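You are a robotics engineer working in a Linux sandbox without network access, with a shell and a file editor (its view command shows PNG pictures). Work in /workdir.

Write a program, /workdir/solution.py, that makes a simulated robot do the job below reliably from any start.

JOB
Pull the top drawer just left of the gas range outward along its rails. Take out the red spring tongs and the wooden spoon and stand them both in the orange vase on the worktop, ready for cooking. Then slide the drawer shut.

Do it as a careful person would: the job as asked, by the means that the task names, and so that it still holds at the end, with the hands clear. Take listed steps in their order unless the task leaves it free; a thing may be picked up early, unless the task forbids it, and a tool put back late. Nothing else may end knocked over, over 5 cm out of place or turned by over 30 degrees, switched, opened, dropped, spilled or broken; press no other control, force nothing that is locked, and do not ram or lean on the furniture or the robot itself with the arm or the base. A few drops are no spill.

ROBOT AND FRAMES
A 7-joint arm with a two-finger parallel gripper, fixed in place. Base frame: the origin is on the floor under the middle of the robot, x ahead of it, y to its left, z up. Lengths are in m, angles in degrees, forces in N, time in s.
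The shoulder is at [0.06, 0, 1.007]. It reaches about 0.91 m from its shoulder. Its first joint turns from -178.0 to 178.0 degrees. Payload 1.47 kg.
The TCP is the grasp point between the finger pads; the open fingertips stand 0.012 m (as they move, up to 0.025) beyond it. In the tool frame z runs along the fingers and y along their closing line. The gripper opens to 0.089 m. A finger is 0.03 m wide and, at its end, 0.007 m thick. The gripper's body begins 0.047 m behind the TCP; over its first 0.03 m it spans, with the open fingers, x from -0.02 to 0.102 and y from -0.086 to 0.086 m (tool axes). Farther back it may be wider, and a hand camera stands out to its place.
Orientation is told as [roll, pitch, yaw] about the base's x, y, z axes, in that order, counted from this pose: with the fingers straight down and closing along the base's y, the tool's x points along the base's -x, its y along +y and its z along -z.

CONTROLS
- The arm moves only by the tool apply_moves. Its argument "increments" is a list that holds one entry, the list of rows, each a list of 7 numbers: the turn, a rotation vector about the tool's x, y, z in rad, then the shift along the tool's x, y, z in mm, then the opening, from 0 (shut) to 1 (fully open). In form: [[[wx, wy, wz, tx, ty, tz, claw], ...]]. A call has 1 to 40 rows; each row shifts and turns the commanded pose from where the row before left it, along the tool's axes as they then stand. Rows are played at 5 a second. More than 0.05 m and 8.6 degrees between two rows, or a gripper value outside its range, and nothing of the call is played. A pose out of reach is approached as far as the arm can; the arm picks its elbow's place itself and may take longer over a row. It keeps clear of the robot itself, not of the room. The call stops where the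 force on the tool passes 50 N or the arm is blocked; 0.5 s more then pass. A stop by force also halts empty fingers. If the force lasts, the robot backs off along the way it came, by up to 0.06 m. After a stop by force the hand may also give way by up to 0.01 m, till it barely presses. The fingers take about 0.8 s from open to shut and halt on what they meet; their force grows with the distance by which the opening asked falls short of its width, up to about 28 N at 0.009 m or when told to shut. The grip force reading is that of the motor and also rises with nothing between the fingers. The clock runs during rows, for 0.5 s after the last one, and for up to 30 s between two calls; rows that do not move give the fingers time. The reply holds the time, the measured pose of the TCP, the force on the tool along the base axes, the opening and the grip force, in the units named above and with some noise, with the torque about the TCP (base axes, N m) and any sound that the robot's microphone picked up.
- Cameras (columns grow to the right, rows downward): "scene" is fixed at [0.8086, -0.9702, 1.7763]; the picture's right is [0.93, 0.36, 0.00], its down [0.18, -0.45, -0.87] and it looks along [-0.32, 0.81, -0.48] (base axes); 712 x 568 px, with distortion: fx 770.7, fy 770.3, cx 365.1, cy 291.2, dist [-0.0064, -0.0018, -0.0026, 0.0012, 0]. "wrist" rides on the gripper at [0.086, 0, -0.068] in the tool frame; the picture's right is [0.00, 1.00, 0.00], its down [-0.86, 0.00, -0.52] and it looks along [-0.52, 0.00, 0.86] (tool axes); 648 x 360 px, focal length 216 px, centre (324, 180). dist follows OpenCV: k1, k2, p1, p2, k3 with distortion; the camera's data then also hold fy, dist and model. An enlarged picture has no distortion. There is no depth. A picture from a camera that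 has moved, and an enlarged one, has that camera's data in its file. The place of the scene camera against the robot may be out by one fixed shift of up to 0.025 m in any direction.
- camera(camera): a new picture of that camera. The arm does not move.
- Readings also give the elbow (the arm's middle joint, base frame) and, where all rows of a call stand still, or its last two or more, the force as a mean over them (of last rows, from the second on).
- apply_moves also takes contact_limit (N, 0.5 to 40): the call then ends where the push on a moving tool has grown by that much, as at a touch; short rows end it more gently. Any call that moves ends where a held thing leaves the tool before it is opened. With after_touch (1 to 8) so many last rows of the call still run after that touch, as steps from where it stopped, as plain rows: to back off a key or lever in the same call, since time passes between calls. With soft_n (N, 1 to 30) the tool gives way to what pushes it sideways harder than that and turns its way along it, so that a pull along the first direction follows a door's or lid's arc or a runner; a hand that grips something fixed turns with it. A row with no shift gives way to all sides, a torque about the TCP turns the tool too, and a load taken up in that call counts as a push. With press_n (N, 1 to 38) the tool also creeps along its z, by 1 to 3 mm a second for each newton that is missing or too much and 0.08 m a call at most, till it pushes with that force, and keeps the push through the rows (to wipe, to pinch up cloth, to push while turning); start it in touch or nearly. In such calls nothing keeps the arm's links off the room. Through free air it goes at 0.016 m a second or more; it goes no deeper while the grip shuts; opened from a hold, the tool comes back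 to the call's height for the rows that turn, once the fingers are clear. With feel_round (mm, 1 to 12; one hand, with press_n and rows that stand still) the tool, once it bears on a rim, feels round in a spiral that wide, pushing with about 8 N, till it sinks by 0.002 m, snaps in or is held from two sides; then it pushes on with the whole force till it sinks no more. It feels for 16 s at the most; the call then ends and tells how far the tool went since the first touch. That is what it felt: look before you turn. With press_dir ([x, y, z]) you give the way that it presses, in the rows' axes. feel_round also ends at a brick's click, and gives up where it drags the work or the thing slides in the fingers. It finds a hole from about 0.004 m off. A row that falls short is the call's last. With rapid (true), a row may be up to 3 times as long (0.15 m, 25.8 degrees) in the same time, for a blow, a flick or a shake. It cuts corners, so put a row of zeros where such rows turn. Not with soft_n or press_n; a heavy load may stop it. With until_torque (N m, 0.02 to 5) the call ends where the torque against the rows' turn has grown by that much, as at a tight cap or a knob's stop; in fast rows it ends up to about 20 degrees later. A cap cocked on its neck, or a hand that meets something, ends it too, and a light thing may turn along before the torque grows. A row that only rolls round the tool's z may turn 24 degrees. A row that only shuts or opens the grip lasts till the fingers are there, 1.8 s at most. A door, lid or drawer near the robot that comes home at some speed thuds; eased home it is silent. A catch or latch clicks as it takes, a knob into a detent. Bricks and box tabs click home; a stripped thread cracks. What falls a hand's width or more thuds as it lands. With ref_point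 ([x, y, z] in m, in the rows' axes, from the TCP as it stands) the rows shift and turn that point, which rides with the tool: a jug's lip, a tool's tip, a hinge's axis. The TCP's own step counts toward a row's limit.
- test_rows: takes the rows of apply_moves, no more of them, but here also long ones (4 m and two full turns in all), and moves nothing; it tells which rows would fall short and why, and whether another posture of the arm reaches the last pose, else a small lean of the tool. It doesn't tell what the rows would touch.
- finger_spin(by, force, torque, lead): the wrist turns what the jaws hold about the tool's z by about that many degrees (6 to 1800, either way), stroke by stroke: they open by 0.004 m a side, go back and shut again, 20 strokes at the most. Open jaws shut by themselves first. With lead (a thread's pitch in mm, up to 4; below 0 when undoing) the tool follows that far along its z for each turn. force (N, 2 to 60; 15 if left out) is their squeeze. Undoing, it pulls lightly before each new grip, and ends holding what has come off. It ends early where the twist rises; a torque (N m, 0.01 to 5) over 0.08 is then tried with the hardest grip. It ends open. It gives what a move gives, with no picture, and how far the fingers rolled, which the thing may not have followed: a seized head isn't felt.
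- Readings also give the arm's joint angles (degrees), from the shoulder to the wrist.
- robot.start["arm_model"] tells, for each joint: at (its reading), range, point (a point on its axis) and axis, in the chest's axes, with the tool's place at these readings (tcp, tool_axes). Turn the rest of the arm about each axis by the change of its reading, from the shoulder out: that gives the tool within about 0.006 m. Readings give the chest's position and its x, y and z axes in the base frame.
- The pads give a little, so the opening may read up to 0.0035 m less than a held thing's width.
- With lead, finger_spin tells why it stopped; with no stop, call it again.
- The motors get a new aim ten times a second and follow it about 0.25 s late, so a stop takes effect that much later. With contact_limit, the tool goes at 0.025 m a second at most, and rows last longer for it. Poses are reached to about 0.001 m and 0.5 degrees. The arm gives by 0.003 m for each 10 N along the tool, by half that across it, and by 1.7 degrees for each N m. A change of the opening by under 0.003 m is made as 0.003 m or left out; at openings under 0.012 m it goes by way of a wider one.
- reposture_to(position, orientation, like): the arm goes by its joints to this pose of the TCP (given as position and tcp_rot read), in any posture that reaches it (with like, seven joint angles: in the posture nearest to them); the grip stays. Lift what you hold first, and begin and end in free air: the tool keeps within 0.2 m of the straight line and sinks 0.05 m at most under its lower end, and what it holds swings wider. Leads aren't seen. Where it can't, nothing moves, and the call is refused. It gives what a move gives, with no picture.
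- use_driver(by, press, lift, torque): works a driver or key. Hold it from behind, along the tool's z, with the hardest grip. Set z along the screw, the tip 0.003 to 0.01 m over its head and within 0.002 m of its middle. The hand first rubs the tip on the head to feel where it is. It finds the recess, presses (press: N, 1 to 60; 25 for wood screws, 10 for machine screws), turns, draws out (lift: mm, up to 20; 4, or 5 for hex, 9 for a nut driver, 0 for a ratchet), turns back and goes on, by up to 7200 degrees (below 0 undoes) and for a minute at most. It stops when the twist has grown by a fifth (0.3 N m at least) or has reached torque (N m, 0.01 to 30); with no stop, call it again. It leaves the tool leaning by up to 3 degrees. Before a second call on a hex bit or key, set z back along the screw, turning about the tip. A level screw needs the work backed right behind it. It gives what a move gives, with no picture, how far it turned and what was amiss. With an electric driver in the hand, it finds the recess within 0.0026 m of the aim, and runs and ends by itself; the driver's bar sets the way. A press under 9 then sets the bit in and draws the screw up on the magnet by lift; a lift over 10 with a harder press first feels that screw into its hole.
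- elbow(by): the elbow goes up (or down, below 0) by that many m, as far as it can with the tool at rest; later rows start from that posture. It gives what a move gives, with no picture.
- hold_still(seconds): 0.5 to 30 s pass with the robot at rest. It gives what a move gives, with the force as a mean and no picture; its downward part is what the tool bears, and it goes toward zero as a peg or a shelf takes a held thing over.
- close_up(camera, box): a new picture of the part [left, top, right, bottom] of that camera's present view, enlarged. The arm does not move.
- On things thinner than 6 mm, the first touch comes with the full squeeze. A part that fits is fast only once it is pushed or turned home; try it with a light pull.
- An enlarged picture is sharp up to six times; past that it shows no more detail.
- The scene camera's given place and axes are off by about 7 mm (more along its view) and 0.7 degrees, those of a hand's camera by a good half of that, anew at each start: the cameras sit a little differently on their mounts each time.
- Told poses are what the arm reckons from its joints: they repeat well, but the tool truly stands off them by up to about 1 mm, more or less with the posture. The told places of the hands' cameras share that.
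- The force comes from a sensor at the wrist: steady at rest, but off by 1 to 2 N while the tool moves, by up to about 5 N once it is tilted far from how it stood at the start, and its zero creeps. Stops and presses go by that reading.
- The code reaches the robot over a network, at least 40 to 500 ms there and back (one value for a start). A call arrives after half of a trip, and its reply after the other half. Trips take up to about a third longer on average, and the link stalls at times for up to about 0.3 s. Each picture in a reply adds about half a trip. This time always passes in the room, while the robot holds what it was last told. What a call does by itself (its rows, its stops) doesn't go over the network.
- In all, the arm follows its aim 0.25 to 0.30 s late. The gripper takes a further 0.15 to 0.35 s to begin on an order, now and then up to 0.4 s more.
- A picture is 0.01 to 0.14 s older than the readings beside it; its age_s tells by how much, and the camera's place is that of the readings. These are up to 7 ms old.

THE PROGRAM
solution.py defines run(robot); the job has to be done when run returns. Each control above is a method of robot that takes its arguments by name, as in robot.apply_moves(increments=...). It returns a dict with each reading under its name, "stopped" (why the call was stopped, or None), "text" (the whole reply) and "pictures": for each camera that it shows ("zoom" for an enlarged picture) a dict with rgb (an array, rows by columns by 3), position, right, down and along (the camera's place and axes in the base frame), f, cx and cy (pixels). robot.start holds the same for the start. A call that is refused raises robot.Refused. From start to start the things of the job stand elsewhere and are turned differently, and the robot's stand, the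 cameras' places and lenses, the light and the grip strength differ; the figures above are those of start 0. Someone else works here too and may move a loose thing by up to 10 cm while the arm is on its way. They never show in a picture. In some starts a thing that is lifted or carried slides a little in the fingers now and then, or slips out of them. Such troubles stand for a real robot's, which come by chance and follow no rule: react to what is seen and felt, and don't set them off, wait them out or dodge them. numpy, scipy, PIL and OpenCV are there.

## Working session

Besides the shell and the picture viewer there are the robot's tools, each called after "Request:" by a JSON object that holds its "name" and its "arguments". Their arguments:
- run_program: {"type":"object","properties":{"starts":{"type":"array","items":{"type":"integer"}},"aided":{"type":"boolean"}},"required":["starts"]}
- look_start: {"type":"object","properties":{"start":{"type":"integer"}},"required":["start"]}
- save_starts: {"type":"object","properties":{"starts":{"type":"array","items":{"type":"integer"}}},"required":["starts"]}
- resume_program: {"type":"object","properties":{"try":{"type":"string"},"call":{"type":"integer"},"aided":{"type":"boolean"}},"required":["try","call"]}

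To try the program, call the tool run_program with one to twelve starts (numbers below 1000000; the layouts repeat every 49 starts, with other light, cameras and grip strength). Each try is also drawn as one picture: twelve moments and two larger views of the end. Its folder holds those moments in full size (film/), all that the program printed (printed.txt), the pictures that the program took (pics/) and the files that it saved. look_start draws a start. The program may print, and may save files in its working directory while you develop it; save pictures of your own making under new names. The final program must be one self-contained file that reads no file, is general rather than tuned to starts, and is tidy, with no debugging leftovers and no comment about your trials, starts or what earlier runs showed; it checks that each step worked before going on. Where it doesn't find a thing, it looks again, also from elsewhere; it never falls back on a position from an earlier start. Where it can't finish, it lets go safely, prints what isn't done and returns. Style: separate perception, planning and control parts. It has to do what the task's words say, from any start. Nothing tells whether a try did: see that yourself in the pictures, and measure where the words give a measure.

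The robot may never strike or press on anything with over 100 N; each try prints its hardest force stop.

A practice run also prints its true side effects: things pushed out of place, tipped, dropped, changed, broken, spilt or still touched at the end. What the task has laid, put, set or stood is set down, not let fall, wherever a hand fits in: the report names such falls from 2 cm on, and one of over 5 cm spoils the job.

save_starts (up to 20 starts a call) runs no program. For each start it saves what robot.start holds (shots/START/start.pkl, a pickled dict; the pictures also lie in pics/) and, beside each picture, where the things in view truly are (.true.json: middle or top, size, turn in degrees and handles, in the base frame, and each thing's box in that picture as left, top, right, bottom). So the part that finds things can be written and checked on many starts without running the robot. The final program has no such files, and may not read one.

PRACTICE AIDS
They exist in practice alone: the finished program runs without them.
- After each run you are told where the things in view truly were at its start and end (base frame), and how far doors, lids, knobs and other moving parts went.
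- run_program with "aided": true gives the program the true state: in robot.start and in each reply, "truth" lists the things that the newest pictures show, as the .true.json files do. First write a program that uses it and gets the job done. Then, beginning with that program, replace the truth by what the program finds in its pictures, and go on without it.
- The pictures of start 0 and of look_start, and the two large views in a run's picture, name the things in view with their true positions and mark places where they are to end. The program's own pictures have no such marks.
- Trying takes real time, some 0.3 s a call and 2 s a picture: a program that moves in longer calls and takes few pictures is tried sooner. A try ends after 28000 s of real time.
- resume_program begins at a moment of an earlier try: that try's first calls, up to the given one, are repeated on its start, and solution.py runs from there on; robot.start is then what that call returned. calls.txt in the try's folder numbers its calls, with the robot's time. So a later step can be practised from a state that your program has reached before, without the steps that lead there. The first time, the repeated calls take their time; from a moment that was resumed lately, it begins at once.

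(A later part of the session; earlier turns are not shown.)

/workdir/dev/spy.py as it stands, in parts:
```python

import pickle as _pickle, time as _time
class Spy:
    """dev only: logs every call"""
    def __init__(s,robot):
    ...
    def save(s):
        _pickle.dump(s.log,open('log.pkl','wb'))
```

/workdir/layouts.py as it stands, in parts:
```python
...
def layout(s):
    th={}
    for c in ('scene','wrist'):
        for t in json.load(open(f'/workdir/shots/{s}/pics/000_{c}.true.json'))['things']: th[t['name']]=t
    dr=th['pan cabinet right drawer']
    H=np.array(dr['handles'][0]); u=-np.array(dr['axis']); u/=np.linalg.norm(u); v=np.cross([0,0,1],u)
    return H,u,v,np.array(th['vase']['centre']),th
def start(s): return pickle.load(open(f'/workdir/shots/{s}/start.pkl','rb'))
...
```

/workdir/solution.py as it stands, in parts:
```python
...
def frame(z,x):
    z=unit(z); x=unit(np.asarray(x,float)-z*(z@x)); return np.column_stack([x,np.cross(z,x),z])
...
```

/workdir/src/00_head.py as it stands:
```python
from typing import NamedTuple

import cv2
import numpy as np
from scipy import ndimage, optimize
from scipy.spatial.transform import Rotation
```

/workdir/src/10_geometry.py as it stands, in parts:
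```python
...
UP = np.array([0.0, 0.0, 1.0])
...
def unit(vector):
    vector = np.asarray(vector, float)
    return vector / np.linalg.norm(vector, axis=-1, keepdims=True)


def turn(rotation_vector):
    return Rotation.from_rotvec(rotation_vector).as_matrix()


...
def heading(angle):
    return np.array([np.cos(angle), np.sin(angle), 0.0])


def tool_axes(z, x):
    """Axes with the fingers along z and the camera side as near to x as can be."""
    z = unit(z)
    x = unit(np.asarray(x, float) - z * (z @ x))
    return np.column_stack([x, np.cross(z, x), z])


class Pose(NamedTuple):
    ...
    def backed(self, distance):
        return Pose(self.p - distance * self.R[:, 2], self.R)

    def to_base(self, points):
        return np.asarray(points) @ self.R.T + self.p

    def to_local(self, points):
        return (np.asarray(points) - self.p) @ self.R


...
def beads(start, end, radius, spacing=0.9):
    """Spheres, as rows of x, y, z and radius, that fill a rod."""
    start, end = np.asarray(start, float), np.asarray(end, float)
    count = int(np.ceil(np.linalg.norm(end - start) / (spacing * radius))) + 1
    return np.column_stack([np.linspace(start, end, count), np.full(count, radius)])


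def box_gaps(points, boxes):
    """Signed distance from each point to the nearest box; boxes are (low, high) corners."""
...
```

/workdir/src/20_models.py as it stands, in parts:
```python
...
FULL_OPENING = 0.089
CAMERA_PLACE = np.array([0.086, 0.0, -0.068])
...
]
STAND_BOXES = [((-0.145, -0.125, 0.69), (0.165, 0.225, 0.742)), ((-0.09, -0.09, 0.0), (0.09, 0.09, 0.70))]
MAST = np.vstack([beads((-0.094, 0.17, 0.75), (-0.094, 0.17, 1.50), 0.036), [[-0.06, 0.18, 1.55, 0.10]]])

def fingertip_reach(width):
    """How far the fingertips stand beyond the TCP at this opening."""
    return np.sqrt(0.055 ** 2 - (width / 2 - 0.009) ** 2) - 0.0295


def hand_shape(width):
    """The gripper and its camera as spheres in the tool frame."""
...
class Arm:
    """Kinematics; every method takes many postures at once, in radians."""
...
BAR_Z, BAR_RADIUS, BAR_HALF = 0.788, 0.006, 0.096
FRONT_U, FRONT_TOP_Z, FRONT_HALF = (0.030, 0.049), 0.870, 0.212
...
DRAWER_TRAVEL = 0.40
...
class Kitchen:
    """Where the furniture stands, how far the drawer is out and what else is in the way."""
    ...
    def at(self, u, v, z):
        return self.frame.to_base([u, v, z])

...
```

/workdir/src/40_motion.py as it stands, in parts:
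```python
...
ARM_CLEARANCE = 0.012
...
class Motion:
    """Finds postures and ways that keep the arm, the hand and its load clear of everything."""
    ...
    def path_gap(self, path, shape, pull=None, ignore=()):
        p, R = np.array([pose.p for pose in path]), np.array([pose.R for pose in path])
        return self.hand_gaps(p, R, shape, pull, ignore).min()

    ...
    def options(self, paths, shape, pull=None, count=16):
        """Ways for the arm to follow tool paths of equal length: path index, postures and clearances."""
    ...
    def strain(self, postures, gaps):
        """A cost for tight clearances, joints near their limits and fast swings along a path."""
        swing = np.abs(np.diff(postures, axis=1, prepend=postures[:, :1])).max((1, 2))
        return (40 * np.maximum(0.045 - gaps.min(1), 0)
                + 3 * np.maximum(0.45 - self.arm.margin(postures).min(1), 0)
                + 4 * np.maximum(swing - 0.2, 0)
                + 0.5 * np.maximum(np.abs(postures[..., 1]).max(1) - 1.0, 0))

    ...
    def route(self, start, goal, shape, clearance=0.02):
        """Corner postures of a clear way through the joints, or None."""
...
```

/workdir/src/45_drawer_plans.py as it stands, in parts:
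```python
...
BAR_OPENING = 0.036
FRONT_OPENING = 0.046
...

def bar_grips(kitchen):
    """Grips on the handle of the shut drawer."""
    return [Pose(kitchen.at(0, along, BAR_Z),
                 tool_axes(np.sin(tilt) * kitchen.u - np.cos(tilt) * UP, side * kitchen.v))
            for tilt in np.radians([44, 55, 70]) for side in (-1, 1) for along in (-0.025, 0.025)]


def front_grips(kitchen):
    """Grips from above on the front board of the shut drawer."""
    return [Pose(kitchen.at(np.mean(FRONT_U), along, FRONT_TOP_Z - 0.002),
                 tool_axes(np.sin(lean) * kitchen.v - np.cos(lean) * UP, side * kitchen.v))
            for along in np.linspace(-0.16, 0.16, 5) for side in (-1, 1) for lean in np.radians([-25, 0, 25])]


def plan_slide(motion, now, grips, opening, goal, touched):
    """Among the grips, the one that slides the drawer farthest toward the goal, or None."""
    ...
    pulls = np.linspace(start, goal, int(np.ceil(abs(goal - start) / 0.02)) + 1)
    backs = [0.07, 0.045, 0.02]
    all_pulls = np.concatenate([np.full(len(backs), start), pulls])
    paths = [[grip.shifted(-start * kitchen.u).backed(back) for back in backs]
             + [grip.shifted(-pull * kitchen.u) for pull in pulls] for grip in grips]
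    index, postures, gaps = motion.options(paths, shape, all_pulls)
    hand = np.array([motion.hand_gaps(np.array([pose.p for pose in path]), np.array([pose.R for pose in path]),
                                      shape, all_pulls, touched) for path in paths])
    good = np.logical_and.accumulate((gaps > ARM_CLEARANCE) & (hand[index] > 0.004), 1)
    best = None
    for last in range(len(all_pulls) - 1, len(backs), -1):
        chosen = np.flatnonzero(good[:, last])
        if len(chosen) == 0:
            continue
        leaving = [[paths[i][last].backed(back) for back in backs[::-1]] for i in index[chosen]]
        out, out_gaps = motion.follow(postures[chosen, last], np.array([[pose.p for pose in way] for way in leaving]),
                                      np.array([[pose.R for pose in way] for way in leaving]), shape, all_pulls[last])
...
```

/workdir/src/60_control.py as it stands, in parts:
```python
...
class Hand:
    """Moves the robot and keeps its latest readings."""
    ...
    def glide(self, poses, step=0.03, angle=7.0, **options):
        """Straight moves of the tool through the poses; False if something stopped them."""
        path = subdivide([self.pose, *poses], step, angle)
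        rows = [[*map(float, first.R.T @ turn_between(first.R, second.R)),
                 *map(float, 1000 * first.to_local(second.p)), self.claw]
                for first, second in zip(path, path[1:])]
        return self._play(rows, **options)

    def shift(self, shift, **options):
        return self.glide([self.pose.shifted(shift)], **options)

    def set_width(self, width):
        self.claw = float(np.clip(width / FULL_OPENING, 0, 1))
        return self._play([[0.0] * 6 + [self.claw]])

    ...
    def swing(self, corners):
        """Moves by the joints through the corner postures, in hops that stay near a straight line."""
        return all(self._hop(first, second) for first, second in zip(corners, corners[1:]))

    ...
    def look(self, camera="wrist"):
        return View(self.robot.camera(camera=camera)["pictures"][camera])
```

View /workdir/pics/a.png

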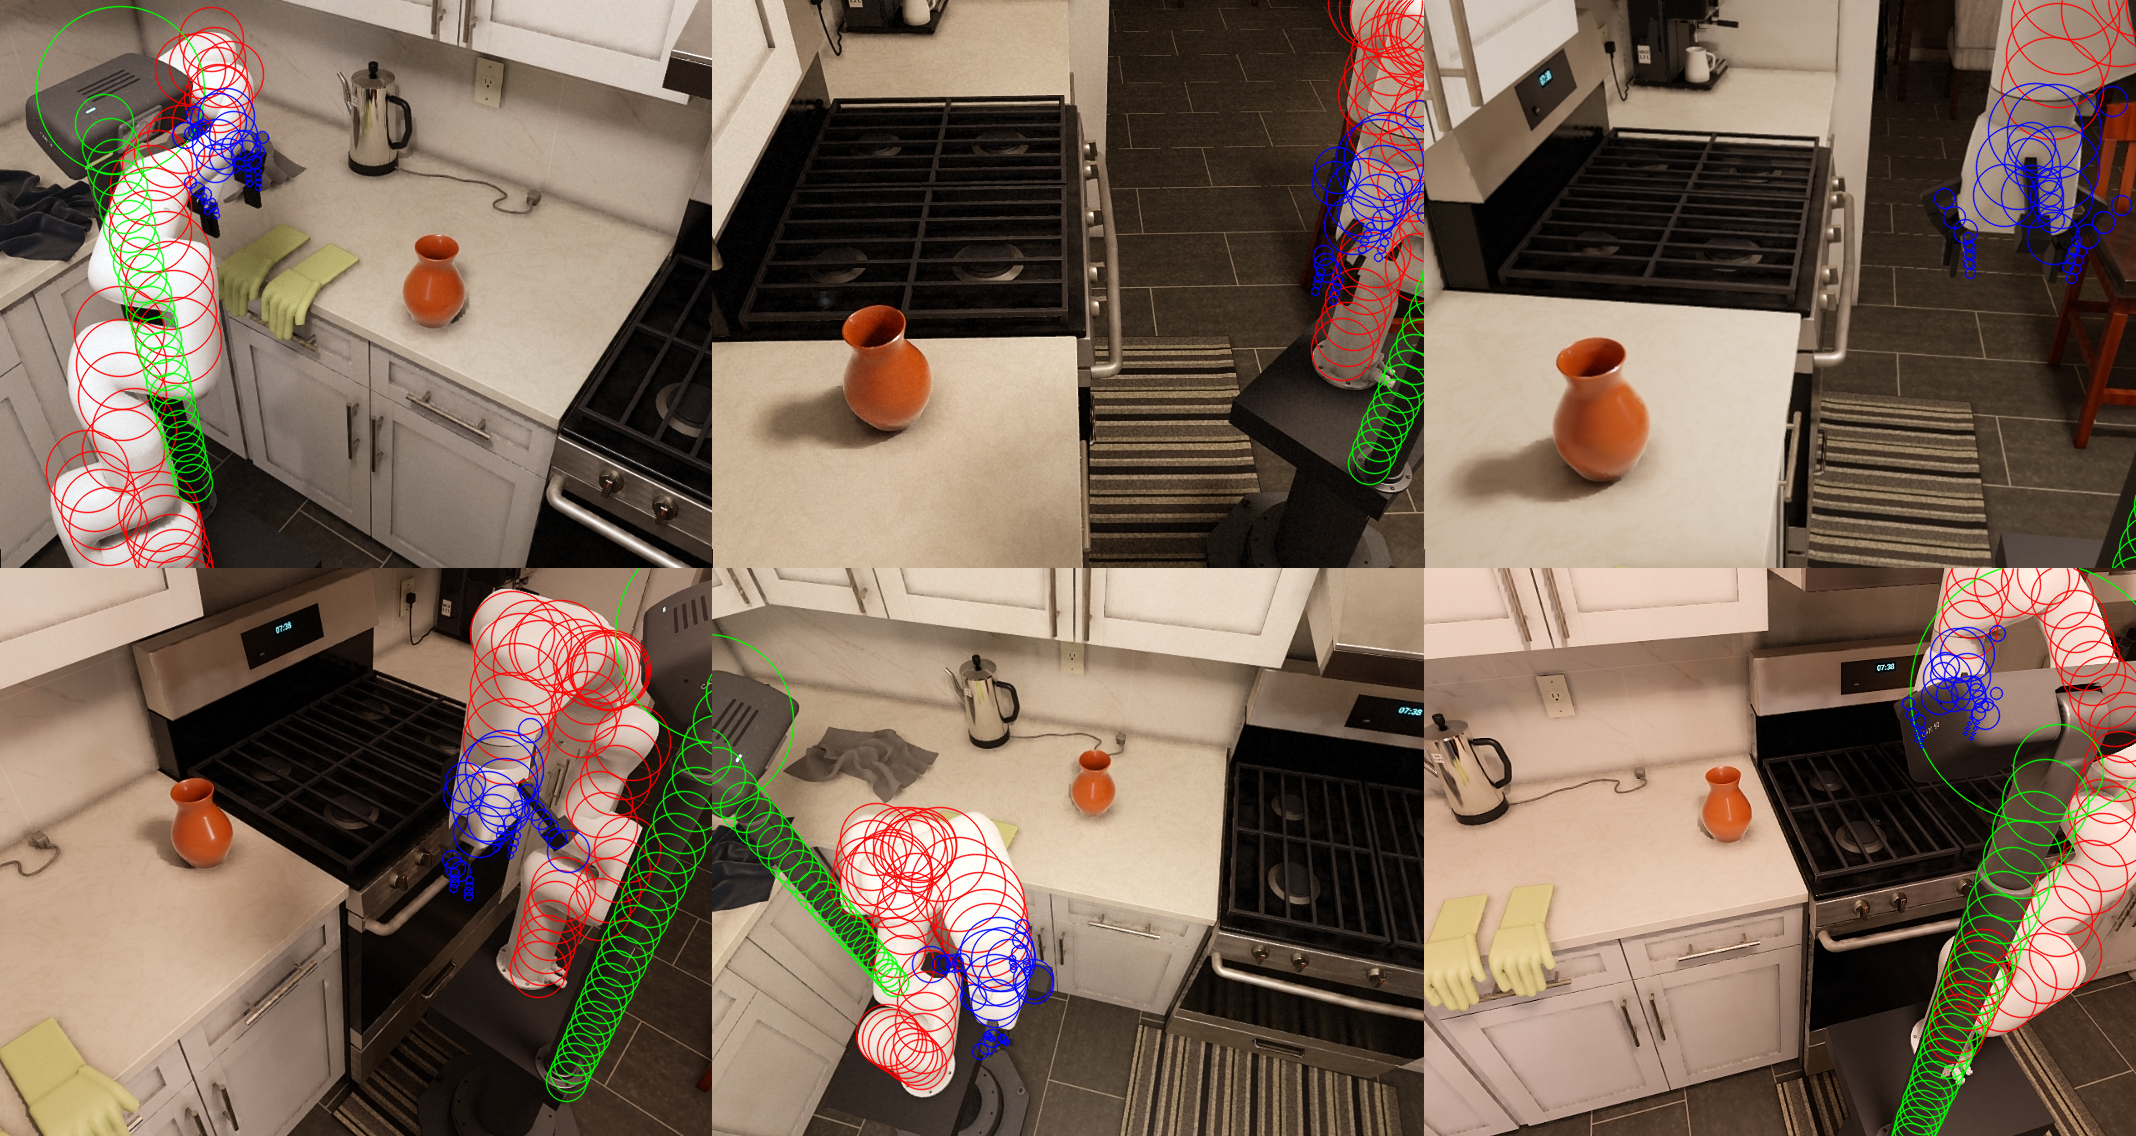

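```bash
cd /workdir; python3 - <<'E'
import re
p='src/20_models.py'; s=open(p).read()
s=s.replace('''MAST = np.vstack([beads((-0.094, 0.17, 0.75), (-0.094, 0.17, 1.50), 0.036), [[-0.06, 0.18, 1.55, 0.10]]])''','''MAST = np.vstack([beads((-0.094, 0.17, 0.75), (-0.094, 0.17, 1.48), 0.034),
                  beads((-0.085, 0.115, 1.525), (-0.065, 0.215, 1.525), 0.06)])''')
open(p,'w').write(s)
p='src/45_drawer_plans.py'; s=open(p).read()
s=s.replace('''side * kitchen.v))
            for tilt''','''side * kitchen.v)).backed(0.009)
            for tilt''').replace("hand[index] > 0.004","hand[index] > 0.001")
open(p,'w').write(s)
E
cat > dev/p5.py <<'E'

def View(p): return p
def do_slide(hand,motion,plan,approach=0.07):
    k=motion.kitchen; sh=hand_shape(plan.opening)
    hand.set_width(plan.opening)
    way=motion.route(hand.q,plan.posture,sh); print('way',way and len(way))
    assert hand.swing(way)
    hand.glide([plan.grip],step=0.01)
    hand.set_width(0); p0=hand.pose.p; s0=k.pull
    for g in np.linspace(s0,plan.goal,4)[1:]:
        ok=hand.shift(-(g-k.pull)*k.u,step=0.012)
        k.pull=s0+(p0-hand.pose.p)@k.u
        if not ok: break
    hand.set_width(plan.opening)
    hand.glide([hand.pose.backed(0.07)])
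    return ok
def run(robot):
    robot=Spy(robot)
    try:
        arm=Arm(robot.start); hand=Hand(robot,arm)
        dr=robot.truth['pan cabinet right drawer']; H=np.array(dr['handles'][0]); u=-unit(dr['axis'])
        k=Kitchen(H,np.arctan2(u[1],u[0])); k.vase=np.array(robot.truth['vase']['centre']); m=Motion(arm,k)
        GOAL=0.385
        plan=plan_slide(m,hand.q,bar_grips(k),BAR_OPENING,GOAL,('bar',)); print('bar',plan.goal)
        ok=do_slide(hand,m,plan)
        if ok and k.pull<GOAL-0.015:
            plan=plan_slide(m,hand.q,front_grips(k),FRONT_OPENING,GOAL,('front',)); print('front',plan and plan.goal)
            if plan: do_slide(hand,m,plan)
        print('PULL',k.pull)
        hand.set_width(0.089); sh=hand_shape(.089)
        for du,hh,pitch in ((-k.pull/2+0.02,1.08,0),(-0.12,0.96,40)):
            paths=[]
            for az in np.radians(np.arange(0,360,30)):
              for dv in (-.05,0,.05):
                along=-np.cos(np.radians(pitch))*UP+np.sin(np.radians(pitch))*k.u
                e=heading(az); e=unit(e-along*(e@along))
                z=0.857*along+0.515*e; x=0.857*e-0.515*along
                R=tool_axes(z,x); P=Pose(k.at(du,dv,hh)-R@CAMERA_PLACE,R)
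                if m.path_gap([P],sh)>0.02: paths.append([P])
            if not paths: continue
            idx,q,g=m.options(paths,sh)
            c=m.strain(q,g)+0.2*np.linalg.norm(q[:,0]-hand.q,axis=1)
            way=m.route(hand.q,q[c.argmin(),0],sh)
            if way and g[c.argmin(),0]>ARM_CLEARANCE:
                hand.swing(way); hand.look()
        hand.look('scene')
        dr=robot.truth['pan cabinet right drawer']; print('TRUEPULL',dr['now'])
        for n in ('tongs','wooden spoon','turner'):
            t=robot.truth.get(n)
            if t: print('U',n,np.round(k.frame.to_local(t['centre'])+[dr['now'],0,0],3),round((t['yaw']-np.degrees(k.angle)+180)%360-180),t['tilt'],t['size'])
    finally: robot.save()
E
cat src/00_head.py src/10_geometry.py src/20_models.py src/40_motion.py src/45_drawer_plans.py src/60_control.py dev/spy.py dev/p5.py > solution.py
```

```text
(no output)
```

Request:
{"name": "run_program", "arguments": {"starts": [44], "aided": true}}

```text
start 44: the program ran to its end; ended at 34 s after 18 calls; force stops 1, the hardest at 55 N; side effects: kb pans drawer2 is still touched; picture: runs/008_start44/film.png
truly, at the start (base frame, m): pan cabinet right drawer middle [0.296, 0.609, 0.77], slid to 0.0 (shut 0.0, open 0.4); vase middle [0.185, 0.741, 1.0], turned -116.0 degrees
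truly, at the end (base frame, m): pan cabinet right drawer middle [0.296, 0.406, 0.77], slid to 0.2028 (shut 0.0, open 0.4); tongs middle [0.439, 0.431, 0.747], turned -103.0 degrees; vase middle [0.185, 0.741, 1.0], turned -116.0 degrees; wooden spoon middle [0.286, 0.442, 0.74], turned 91.0 degrees; turner middle [0.186, 0.417, 0.742], turned 90.0 degrees; left front burner knob middle [0.629, 0.355, 0.866], turned to 0.0 degrees (shut 0.0, open 180.0); rubber glove middle [-0.095, 0.408, 0.905]
truly, parts that move: pan cabinet right drawer slides from 0 (shut) to 400 (open) mm: 0 at the start, 0 to 206.8 on the way, 202.8 at the end; left front burner knob turns from 0 (shut) to 180 (open) degrees: 0 at the start, 0 to 0 on the way, 0 at the end; left rear burner knob turns from 0 (shut) to 180 (open) degrees: 0 at the start, 0 to 0 on the way, 0 at the end; pan cabinet right door turns from 0 (shut) to 100 (open) degrees: 0 at the start, 0 to 0 on the way, 0 at the end
bar 0.385
  #1 apply t2  [0.2519, 0.2999, 1.2763] F [0.0, 0.1, 0.0] w 0.0359 q [57, -9, 0, 74, 0, 116, -123]    
way 3
  #2 repos t4  [0.2222, 0.395, 1.112] F [-0.5, 0.8, -0.1] w 0.0359 q [48, -5, -9, 113, 53, 96, -99] dq8   
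  #3 repos t6  [0.3372, 0.3463, 0.9408] F [-0.6, -0.2, -0.1] w 0.0359 q [39, -1, -16, 153, 105, 75, -74] dq18   
  #4 repos t8  [0.3211, 0.3118, 0.8145] F [-0.5, -0.1, -0.2] w 0.0359 q [56, 14, -32, 156, 110, 72, -74] dq4   
  #5 apply t10  [0.3206, 0.3795, 0.7916] F [0.0, 0.0, 0.3] w 0.0359 q [60, 22, -24, 148, 123, 70, -74]    
  #6 apply t12  [0.3207, 0.3793, 0.7912] F [-0.6, -0.8, 0.2] w 0.0115 q [60, 22, -24, 148, 123, 70, -74]    
  #7 apply t15  [0.3207, 0.257, 0.791] F [1.4, 10.1, -0.1] w 0.0115 q [49, 20, -37, 156, 102, 80, -80]    
  #8 apply t18  [0.3197, 0.1185, 0.7917] F [-0.6, -0.3, -0.1] w 0.0 q [33, 27, -51, 153, 77, 92, -86]   STOP stopped in row 12: the held thing left the tool; the commanded pose is now the measured one 
  #9 apply t20  [0.3197, 0.1184, 0.7916] F [-0.6, -0.2, -0.2] w 0.0359 q [33, 27, -51, 153, 77, 92, -86]    
  #10 apply t21  [0.3193, 0.0527, 0.8154] F [-0.4, 0.2, 0.0] w 0.0359 q [27, 27, -58, 149, 65, 97, -86]    
PULL 0.26080000000000003
  #11 apply t23  [0.3192, 0.0527, 0.8154] F [-0.5, 0.0, -0.2] w 0.0888 q [27, 27, -58, 149, 65, 97, -86]    
  #12 repos t25  [0.3971, 0.1253, 0.9071] F [-0.3, 0.2, -0.1] w 0.0888 q [37, -7, -38, 138, 37, 68, -103] dq4   
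  #13 repos t28  [0.3652, 0.2427, 0.977] F [-0.2, 0.2, 0.1] w 0.0888 q [40, -14, -17, 133, 29, 67, -109] dq1   
  #15 repos t31  [0.3725, 0.2502, 0.9924] F [-0.4, 0.1, -0.2] w 0.0888 q [80, -34, -55, 141, 19, 51, -128] dq1   
  #16 repos t33  [0.3037, 0.315, 0.89] F [0.6, -0.3, -1.3] w 0.0888 q [118, -50, -90, 146, 6, 39, -140] dq7  STOP the force on the tool passed its limit at 55 N (the readings are from after the stop); the commanded pose is n 
TRUEPULL 0.2028
U tongs [ 0.247 -0.143  0.747] 167 0 [0.269, 0.045, 0.03]
U wooden spoon [0.258 0.01  0.74 ] 1 0 [0.299, 0.048, 0.016]
U turner [0.233 0.11  0.742] 0 0 [0.327, 0.077, 0.019]
```

View /workdir/runs/008_start44/film.png

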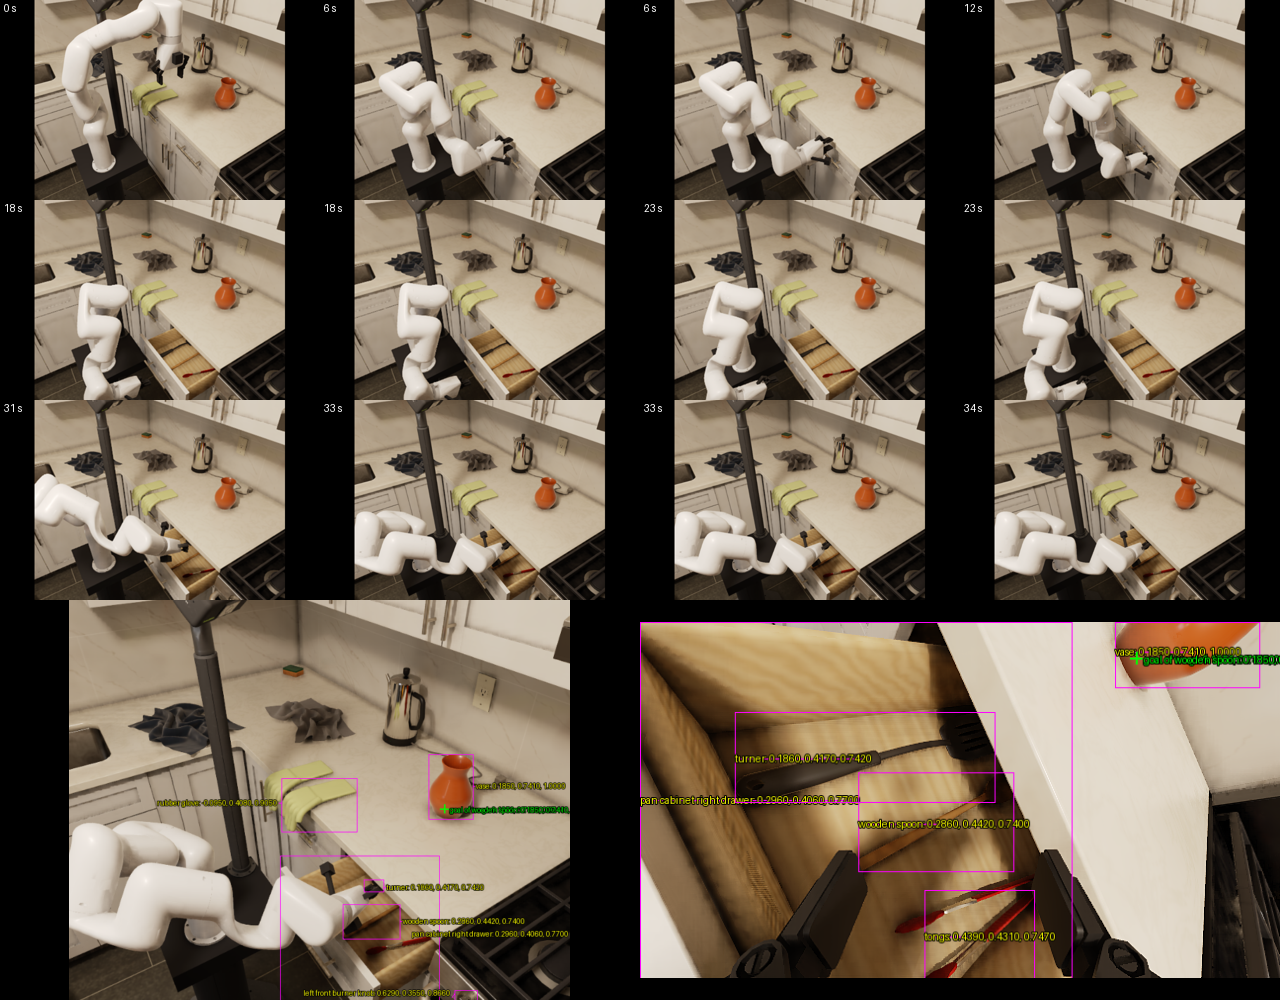

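```bash
cd /workdir
python3 - <<'E'
p='/workdir/dev/spy.py'; s=open(p).read()
s=s.replace("import pickle as _pickle, time as _time","import pickle as _pickle, time as _time\n_LOG=[]\ndef log(*a): _LOG.append(' '.join(str(x) for x in a))")
s=s.replace("print(","log(").replace("open('log.pkl','wb'))","open('log.pkl','wb')); open('calls.log','w').write('\\n'.join(_LOG)+'\\n')")
open(p,'w').write(s)
E
cat > src/30_view.py <<'E'
# ======================================================================
# Perception: pictures
# ======================================================================

class View:
    """A picture with its camera."""

    def __init__(self, picture, width=None):
        self.rgb = np.asarray(picture["rgb"])
        axes = np.column_stack([picture["right"], picture["down"], picture["along"]])
        self.camera = Pose(np.array(picture["position"], float), Rotation.from_matrix(axes).as_matrix())
        self.focal = np.array([picture["f"], picture.get("fy", picture["f"])], float)
        self.centre = np.array([picture["cx"], picture["cy"]], float) - 0.5
        self.dist = np.array(picture.get("dist", np.zeros(5)), float)
        self.size = np.array(self.rgb.shape[1::-1])
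        self.open = np.ones(self.rgb.shape[:2], bool) if width is None else open_pixels(width)

    def project(self, points):
        """Pixels of the points; those behind the camera land far outside the picture."""
        local = self.camera.to_local(points)
        flat = local[..., :2] / np.maximum(local[..., 2:], 1e-4)
        if self.dist.any():
            k1, k2, p1, p2, k3 = self.dist
            x, y = np.moveaxis(np.clip(flat, -2, 2), -1, 0)
            square = x * x + y * y
            scale = 1 + square * (k1 + square * (k2 + square * k3))
            flat = np.stack([x * scale + 2 * p1 * x * y + p2 * (square + 2 * x * x),
                             y * scale + 2 * p2 * x * y + p1 * (square + 2 * y * y)], -1)
        return np.where(local[..., 2:] > 1e-3, flat * self.focal + self.centre, -1e4)

    def rays(self, pixels):
        flat = (np.asarray(pixels, float) - self.centre) / self.focal
        if self.dist.any():
            flat = cv2.undistortPoints(flat.reshape(-1, 1, 2), np.eye(3), self.dist).reshape(flat.shape)
        return unit(np.concatenate([flat, np.ones_like(flat[..., :1])], -1) @ self.camera.R.T)

    def on_level(self, pixels, z):
        """Where the pixels' rays meet a level plane."""
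        rays = self.rays(pixels)
        return self.camera.p + rays * (z - self.camera.p[2]) / np.minimum(rays[..., 2:], -1e-3)

    def sample(self, image, points):
        """The image's values at the points, and which points the picture shows."""
        pixels = self.project(points)
        shown = ((pixels >= 0) & (pixels <= self.size - 1)).all(-1)
        pixels = np.clip(pixels, 0, self.size - 1.001)
        x, y = np.moveaxis(pixels.astype(int), -1, 0)
        a, b = np.moveaxis(pixels % 1, -1, 0).reshape(2, *x.shape, *[1] * (image.ndim - 2))
        values = ((image[y, x] * (1 - a) + image[y, x + 1] * a) * (1 - b)
                  + (image[y + 1, x] * (1 - a) + image[y + 1, x + 1] * a) * b)
        return values, shown & self.open[y, x]


WRIST_AXES = np.array([[0.0, -0.856, -0.517], [1.0, 0.0, 0.0], [0.0, -0.517, 0.856]])
WRIST_FOCAL, WRIST_SIZE = 216.0, (648, 360)


def wrist_pixels(points):
    """Where points told in the tool frame lie in the hand camera's picture, and how deep."""
    local = (points - CAMERA_PLACE) @ WRIST_AXES
    depth = np.maximum(local[..., 2], 1e-4)
    return WRIST_FOCAL * local[..., :2] / depth[..., None] + np.array(WRIST_SIZE) / 2, depth


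def open_pixels(width):
    """The part of the hand camera's picture that the gripper does not cover."""
    covered = np.zeros(WRIST_SIZE[::-1], np.uint8)
    half, tip = width / 2, fingertip_reach(width)
    for side in (-1, 1):
        for ys, zs in (((half - 0.003, half + 0.017), (tip + 0.005, tip - 0.045)),
                       ((half - 0.003, half + 0.04), (tip - 0.033, tip - 0.07))):
            corners = np.array([(x, side * y, z) for x in (-0.017, 0.019) for y in ys for z in zs])
            cv2.fillConvexPoly(covered, cv2.convexHull(wrist_pixels(corners)[0].astype(np.int32)), 1)
    covered[-14:] = 1
    return covered == 0


def shown_share(pose, points, open_):
    """How many of the points the hand camera would show with the tool at this pose."""
    pixels = wrist_pixels(pose.to_local(points))[0]
    inside = ((pixels > 8) & (pixels < np.array(WRIST_SIZE) - 8)).all(1)
    x, y = pixels[inside].astype(int).T
    return open_[y, x].sum() / len(points)


E
cat > src/42_views.py <<'E'
def plan_view(motion, now, eyes, points, shape, width=FULL_OPENING):
    """A way to a posture in which the hand camera shows the points from one of the places, or None."""
    aim = unit([-0.36, 0, 1])
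    aim_axes, open_ = tool_axes(aim, [1, 0, 0]), open_pixels(width)
    poses, costs = [], []
    for rank, eye in enumerate(eyes):
        sight = tool_axes(points.mean(0) - eye, [1, 0.01, 0.02])
        for roll in np.radians(np.arange(0, 360, 30)):
            axes = sight @ turn(roll * UP) @ aim_axes.T
            pose = Pose(eye - axes @ CAMERA_PLACE, axes)
            if motion.path_gap([pose], shape) > 0.03:
                poses.append([pose])
                costs.append(8 * (1 - shown_share(pose, points, open_)) + 0.1 * rank)
    if not poses:
        return None
    index, postures, gaps = motion.options(poses, shape, count=8)
    if len(index) == 0:
        return None
    costs = (np.array(costs)[index] + motion.strain(postures, gaps)
             + 0.25 * np.linalg.norm(postures[:, 0] - now, axis=1))
    for k in [k for k in np.argsort(costs) if gaps[k, 0] > ARM_CLEARANCE + 0.008][:4]:
        way = motion.route(now, postures[k, 0], shape)
        if way:
            return way
    return None


E
sed -i 's/return View(self.robot.camera(camera=camera)\["pictures"\]\[camera\])/picture = self.robot.camera(camera=camera)["pictures"][camera]\n        return View(picture, self.width if camera == "wrist" else None)/' src/60_control.py
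cat > dev/p5.py <<'E'

def do_slide(hand,motion,plan):
    k=motion.kitchen; sh=hand_shape(plan.opening)
    hand.set_width(plan.opening)
    way=motion.route(hand.q,plan.posture,sh)
    assert hand.swing(way)
    log('TAG pregrip'); hand.look()
    hand.glide([plan.grip],step=0.01)
    hand.set_width(0); p0=hand.pose.p; s0=k.pull
    ok=hand.shift(-(0.10 if s0==0 else 0.012)*k.u,step=0.012); F=hand.force@k.u
    k.pull=s0+(p0-hand.pose.p)@k.u
    if ok: ok=hand.shift(-(plan.goal-k.pull)*k.u,step=0.02,contact_limit=10)
    k.pull=s0+(p0-hand.pose.p)@k.u-0.004
    hand.set_width(plan.opening)
    hand.glide([hand.pose.backed(0.07)])
    print('F%.0f'%F,end=' ')
    return ok
def view(hand,m,eyes,pts,tag):
    k=m.kitchen
    way=plan_view(m,hand.q,[k.at(*e) for e in eyes],k.frame.to_base(pts),hand_shape(.089))
    if way and hand.swing(way): log('TAG',tag); hand.look()
    else: print('noview',tag)
def run(robot):
    robot=Spy(robot)
    try:
        arm=Arm(robot.start); hand=Hand(robot,arm)
        dr=robot.truth['pan cabinet right drawer']; H=np.array(dr['handles'][0]); u=-unit(dr['axis'])
        k=Kitchen(H,np.arctan2(u[1],u[0])); k.vase=np.array(robot.truth['vase']['centre']); m=Motion(arm,k)
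        V=k.frame.to_local(k.vase)
        view(hand,m,[(.03,0,1.25),(.03,-.08,1.25),(.03,0.08,1.25)],[(0,-.2,.914),(0,.25,.914),(.35,-.2,.914),(0,0,.914)],'corner')
        GOAL=0.395
        plan=plan_slide(m,hand.q,bar_grips(k),BAR_OPENING,GOAL,('bar',)); print('bar %.2f'%plan.goal,end=' ')
        ok=do_slide(hand,m,plan)
        if ok and k.pull<GOAL-0.015:
            plan=plan_slide(m,hand.q,front_grips(k),FRONT_OPENING,GOAL,('front',)); print('front',plan and round(plan.goal,2),end=' ')
            if plan: ok=do_slide(hand,m,plan)
        print('PULL %.3f'%k.pull,ok)
        hand.set_width(0.089); d=k.pull
        view(hand,m,[(-d/2+0.02,v,z) for z in (1.04,1.09) for v in (0,-.04,.04)],[(u,v,.735) for u in (0.07-d,0.03) for v in (-.16,0,.16)],'top')
        view(hand,m,[(max(-0.16,0.03-d),v,z) for z in (0.94,0.97) for v in (0,-.05,.05)],[(u,v,.735) for u in (-0.05,0.2) for v in (-.16,0,.16)],'deep')
        hand.look('scene')
    finally: robot.save()
E
cat src/00_head.py src/10_geometry.py src/20_models.py src/30_view.py src/40_motion.py src/42_views.py src/45_drawer_plans.py src/60_control.py dev/spy.py dev/p5.py > solution.py
```

```text
(no output)
```

Request:
{"name": "run_program", "arguments": {"starts": [13,14,26,18], "aided": true}}

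```text
start 13: the program ran to its end; ended at 26 s after 17 calls; force stops 0; side effects: none; picture: runs/009_start13/film.png
truly, at the start (base frame, m): pan cabinet right drawer middle [0.346, 0.559, 0.77], slid to 0.0 (shut 0.0, open 0.4); vase middle [0.251, 0.73, 1.0], turned -124.0 degrees; rubber glove middle [-0.045, 0.358, 0.905]
truly, at the end (base frame, m): pan cabinet right drawer middle [0.346, 0.402, 0.77], slid to 0.1569 (shut 0.0, open 0.4); tongs middle [0.421, 0.541, 0.747], turned 90.0 degrees; vase middle [0.251, 0.73, 1.0], turned -124.0 degrees; wooden spoon middle [0.326, 0.535, 0.74], turned 90.0 degrees; left front burner knob middle [0.679, 0.305, 0.866], turned to 0.0 degrees (shut 0.0, open 180.0); turner middle [0.236, 0.535, 0.742], turned 90.0 degrees; rubber glove middle [-0.045, 0.358, 0.905]; left rear burner knob middle [0.772, 0.305, 0.866], turned to 0.0 degrees (shut 0.0, open 180.0)
truly, parts that move: pan cabinet right drawer slides from 0 (shut) to 400 (open) mm: 0 at the start, 0 to 157 on the way, 156.9 at the end; left front burner knob turns from 0 (shut) to 180 (open) degrees: 0 at the start, 0 to 0 on the way, 0 at the end; left rear burner knob turns from 0 (shut) to 180 (open) degrees: 0 at the start, 0 to 0 on the way, 0 at the end; pan cabinet right door turns from 0 (shut) to 100 (open) degrees: 0 at the start, 0 to 0 on the way, 0 at the end
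bar 0.40 F9 PULL 0.154 False
noview deep

start 14: the program ran to its end; ended at 42 s after 23 calls; force stops 0; side effects: none; picture: runs/009_start14/film.png
truly, at the start (base frame, m): pan cabinet right drawer middle [0.246, 0.659, 0.77], slid to 0.0 (shut 0.0, open 0.4); vase middle [0.118, 0.776, 1.0], turned 141.0 degrees
truly, at the end (base frame, m): pan cabinet right drawer middle [0.246, 0.402, 0.77], slid to 0.2568 (shut 0.0, open 0.4); tongs middle [0.331, 0.481, 0.747], turned -98.0 degrees; vase middle [0.118, 0.776, 1.0], turned 141.0 degrees; wooden spoon middle [0.226, 0.469, 0.74], turned 90.0 degrees; turner middle [0.136, 0.469, 0.742], turned 90.0 degrees; rubber glove middle [-0.145, 0.458, 0.905]
truly, parts that move: pan cabinet right drawer slides from 0 (shut) to 400 (open) mm: 0 at the start, 0 to 257 on the way, 256.8 at the end; left front burner knob turns from 0 (shut) to 180 (open) degrees: 0 at the start, 0 to 0 on the way, 0 at the end; pan cabinet right door turns from 0 (shut) to 100 (open) degrees: 0 at the start, 0 to 0 on the way, 0 at the end
bar 0.40 F12 PULL 0.258 False

start 26: the program ran to its end; ended at 25 s after 18 calls; force stops 0; side effects: none; picture: runs/009_start26/film.png
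truly, at the start (base frame, m): pan cabinet right drawer middle [0.428, 0.575, 0.77], slid to 0.0 (shut 0.0, open 0.4); vase middle [0.48, 0.685, 1.0], turned 31.0 degrees
truly, at the end (base frame, m): pan cabinet right drawer middle [0.364, 0.511, 0.77], slid to 0.0906 (shut 0.0, open 0.4); vase middle [0.48, 0.685, 1.0], turned 31.0 degrees; rubber glove middle [0.01, 0.709, 0.905]; turner middle [0.377, 0.68, 0.742], turned 45.0 degrees
truly, parts that move: pan cabinet right drawer slides from 0 (shut) to 400 (open) mm: 0 at the start, 0 to 94.7 on the way, 90.6 at the end; left front burner knob turns from 0 (shut) to 180 (open) degrees: 0 at the start, 0 to 0 on the way, 0 at the end; pan cabinet right door turns from 0 (shut) to 100 (open) degrees: 0 at the start, 0 to 0 on the way, 0 at the end; left rear burner knob turns from 0 (shut) to 180 (open) degrees: 0 at the start, 0 to 0 on the way, 0 at the end
bar 0.04 F9 PULL 0.087 False
noview deep

start 18: the program ran to its end; ended at 42 s after 22 calls; force stops 0; side effects: none; picture: runs/009_start18/film.png
truly, at the start (base frame, m): pan cabinet right drawer middle [0.609, 0.403, 0.77], slid to 0.0 (shut 0.0, open 0.4); vase middle [0.658, 0.324, 1.0], turned -154.0 degrees; extra large burner cap middle [0.55, 0.003, 0.931], turned -90.0 degrees; left rear burner knob middle [0.355, -0.022, 0.866], turned to 0.0 degrees (shut 0.0, open 180.0); left front burner knob middle [0.355, 0.071, 0.866], turned to 0.0 degrees (shut 0.0, open 180.0)
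truly, at the end (base frame, m): pan cabinet right drawer middle [0.349, 0.403, 0.77], slid to 0.2599 (shut 0.0, open 0.4); tongs middle [0.405, 0.316, 0.747], turned 179.0 degrees; vase middle [0.658, 0.324, 1.0], turned -154.0 degrees; wooden spoon middle [0.389, 0.382, 0.74], turned 0.0 degrees; turner middle [0.389, 0.472, 0.742], turned 0.0 degrees; left front burner knob middle [0.355, 0.071, 0.866], turned to 0.0 degrees (shut 0.0, open 180.0); rubber glove middle [0.408, 0.795, 0.905]; left rear burner knob middle [0.355, -0.022, 0.866], turned to 0.0 degrees (shut 0.0, open 180.0)
truly, parts that move: pan cabinet right drawer slides from 0 (shut) to 400 (open) mm: 0 at the start, 0 to 260 on the way, 259.9 at the end; left rear burner knob turns from 0 (shut) to 180 (open) degrees: 0 at the start, 0 to 0 on the way, 0 at the end; left front burner knob turns from 0 (shut) to 180 (open) degrees: 0 at the start, 0 to 0 on the way, 0 at the end; pan cabinet right door turns from 0 (shut) to 100 (open) degrees: 0 at the start, 0 to 0 on the way, 0 at the end
bar 0.38 F11 PULL 0.258 False
```

```bash
cd /workdir
python3 - <<'E'
p='/workdir/src/20_models.py'; s=open(p).read()
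s=s.replace("STAND_BOXES = [((-0.145, -0.125, 0.69), (0.165, 0.225, 0.742)),","STAND_BOXES = [((-0.145, -0.125, 0.69), (0.158, 0.211, 0.742)),")
open(p,'w').write(s)
p='/workdir/src/45_drawer_plans.py'; s=open(p).read()
a=s.index('def bar_grips'); b=s.index('def front_grips')
s=s[:a]+'''def widest_pull(kitchen, spare):
    """How far the drawer can come out before it nears the robot's stand."""
    pulls = np.arange(0, DRAWER_TRAVEL, 0.002)
    board = [(FRONT_U[0], v, 0.73) for v in np.linspace(-FRONT_HALF, FRONT_HALF, 107)]
    bar = [(-BAR_RADIUS, v, BAR_Z) for v in np.linspace(-BAR_HALF, BAR_HALF, 20)]
    points = kitchen.frame.to_base(board + bar) - pulls[:, None, None] * kitchen.u
    column = np.linalg.norm(points[..., :2] - ARM_COLUMN[:2], axis=-1) - ARM_COLUMN[2]
    gaps = np.minimum(box_gaps(points, STAND_BOXES), column).min(1)
    return pulls[np.logical_and.accumulate(gaps > spare)].max(initial=0)


def bar_grips(kitchen):
    """Grips on the handle of the shut drawer: tilted over the bar, square to it or at a slant."""
    grips = []
    for tilt, side in product(np.radians([42, 55, 70]), (-1, 1)):
        square = tool_axes(np.sin(tilt) * kitchen.u - np.cos(tilt) * UP, side * kitchen.v)
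        for slant, along in ((0, -0.025), (0, 0.025), (20, 0), (-20, 0), (-40, 0)):
            place = kitchen.at(0, along, BAR_Z) - (0.009 if slant == 0 else 0.010) * square[:, 2]
            grips.append(Pose(place, square @ turn([0, np.radians(slant), 0])))
    return grips


'''+s[b:]
open(p,'w').write(s)
p='/workdir/src/20_models.py'; s=open(p).read()
s=s.replace("MAST = ","ARM_COLUMN = np.array([0.06, 0.0, 0.066])\nMAST = ",1)
open(p,'w').write(s)
p='/workdir/src/00_head.py'; s=open(p).read()
s="from itertools import product\n"+s
open(p,'w').write(s)
p='/workdir/dev/p5.py'; s=open(p).read()
s=s.replace("GOAL=0.395","GOAL=min(0.39,widest_pull(k,0.006))")
s=s.replace("""    ok=hand.shift(-(0.10 if s0==0 else 0.012)*k.u,step=0.012); F=hand.force@k.u
    k.pull=s0+(p0-hand.pose.p)@k.u
    if ok: ok=hand.shift(-(plan.goal-k.pull)*k.u,step=0.02,contact_limit=10)
""","""    ok=hand.shift(-(plan.goal-s0)*k.u,step=0.012); F=hand.force@k.u
""").replace("print('PULL %.3f'%k.pull,ok)","print('PULL %.3f of %.3f'%(k.pull,GOAL),ok)")
open(p,'w').write(s)
E
cat > /tmp/t.py <<'E'
import sys,time; sys.path.insert(0,'/workdir')
exec(''.join(open('/workdir/src/'+f).read() for f in ('00_head.py','10_geometry.py','20_models.py','40_motion.py','45_drawer_plans.py')))
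from layouts import *
np.set_printoptions(precision=2,suppress=True,linewidth=200)
for s in range(49):
    d=start(s); H,u,v,V,_=layout(s); arm=Arm(d); k=Kitchen(H,np.arctan2(u[1],u[0])); k.vase=V; m=Motion(arm,k); q=np.radians(d['joint angles'])
    lim=min(.39,widest_pull(k,.006))
    a=plan_slide(m,q,bar_grips(k),BAR_OPENING,lim,('bar',))
    out=[s,'L%.2f'%lim,'b%.2f'%(a.goal if a else -1)]
    if a and a.goal<lim-.01:
        k.pull=a.goal
        b=plan_slide(m,a.posture,front_grips(k),FRONT_OPENING,lim,('front',)); out+=['f%.2f'%(b.goal if b else -1)]
    print(*out,end=' | ')
E
time OMP_NUM_THREADS=1 python3 /tmp/t.py
cat src/00_head.py src/10_geometry.py src/20_models.py src/30_view.py src/40_motion.py src/42_views.py src/45_drawer_plans.py src/60_control.py dev/spy.py dev/p5.py > solution.py
```

```text
0 L0.37 b0.37 | 1 L0.39 b0.39 | 2 L0.39 b0.39 | 3 L0.39 b0.29 f0.39 | 4 L0.35 b0.35 | 5 L0.39 b0.39 | 6 L0.39 b0.35 f0.39 | 7 L0.39 b0.39 | 8 L0.39 b0.39 | 9 L0.39 b0.39 | 10 L0.39 b0.29 f0.39 | 11 L0.39 b0.39 | 12 L0.39 b0.39 | 13 L0.15 b0.15 | 14 L0.25 b0.25 | 15 L0.39 b0.39 | 16 L0.39 b0.29 f0.39 | 17 L0.28 b0.28 | 18 L0.25 b0.25 | 19 L0.39 b0.39 | 20 L0.27 b0.27 | 21 L0.37 b0.37 | 22 L0.39 b0.39 | 23 L0.39 b0.39 | 24 L0.30 b0.30 | 25 L0.30 b0.30 | 26 L0.25 b0.15 f0.25 | 27 L0.39 b0.39 | 28 L0.39 b0.39 | 29 L0.35 b0.35 | 30 L0.39 b0.37 f0.39 | 31 L0.39 b0.39 | 32 L0.39 b0.35 f0.39 | 33 L0.35 b0.35 | 34 L0.30 b0.24 f0.30 | 35 L0.39 b0.39 | 36 L0.39 b0.39 | 37 L0.25 b0.25 | 38 L0.39 b0.39 | 39 L0.39 b0.29 f0.39 | 40 L0.39 b0.39 | 41 L0.25 b0.15 f0.25 | 42 L0.38 b0.38 | 43 L0.30 b0.30 | 44 L0.20 b0.20 | 45 L0.39 b0.21 f0.39 | 46 L0.30 b0.30 | 47 L0.39 b0.39 | 48 L0.39 b0.39 | 
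real	0m35.906s
user	0m33.506s
sys	0m2.248s
```

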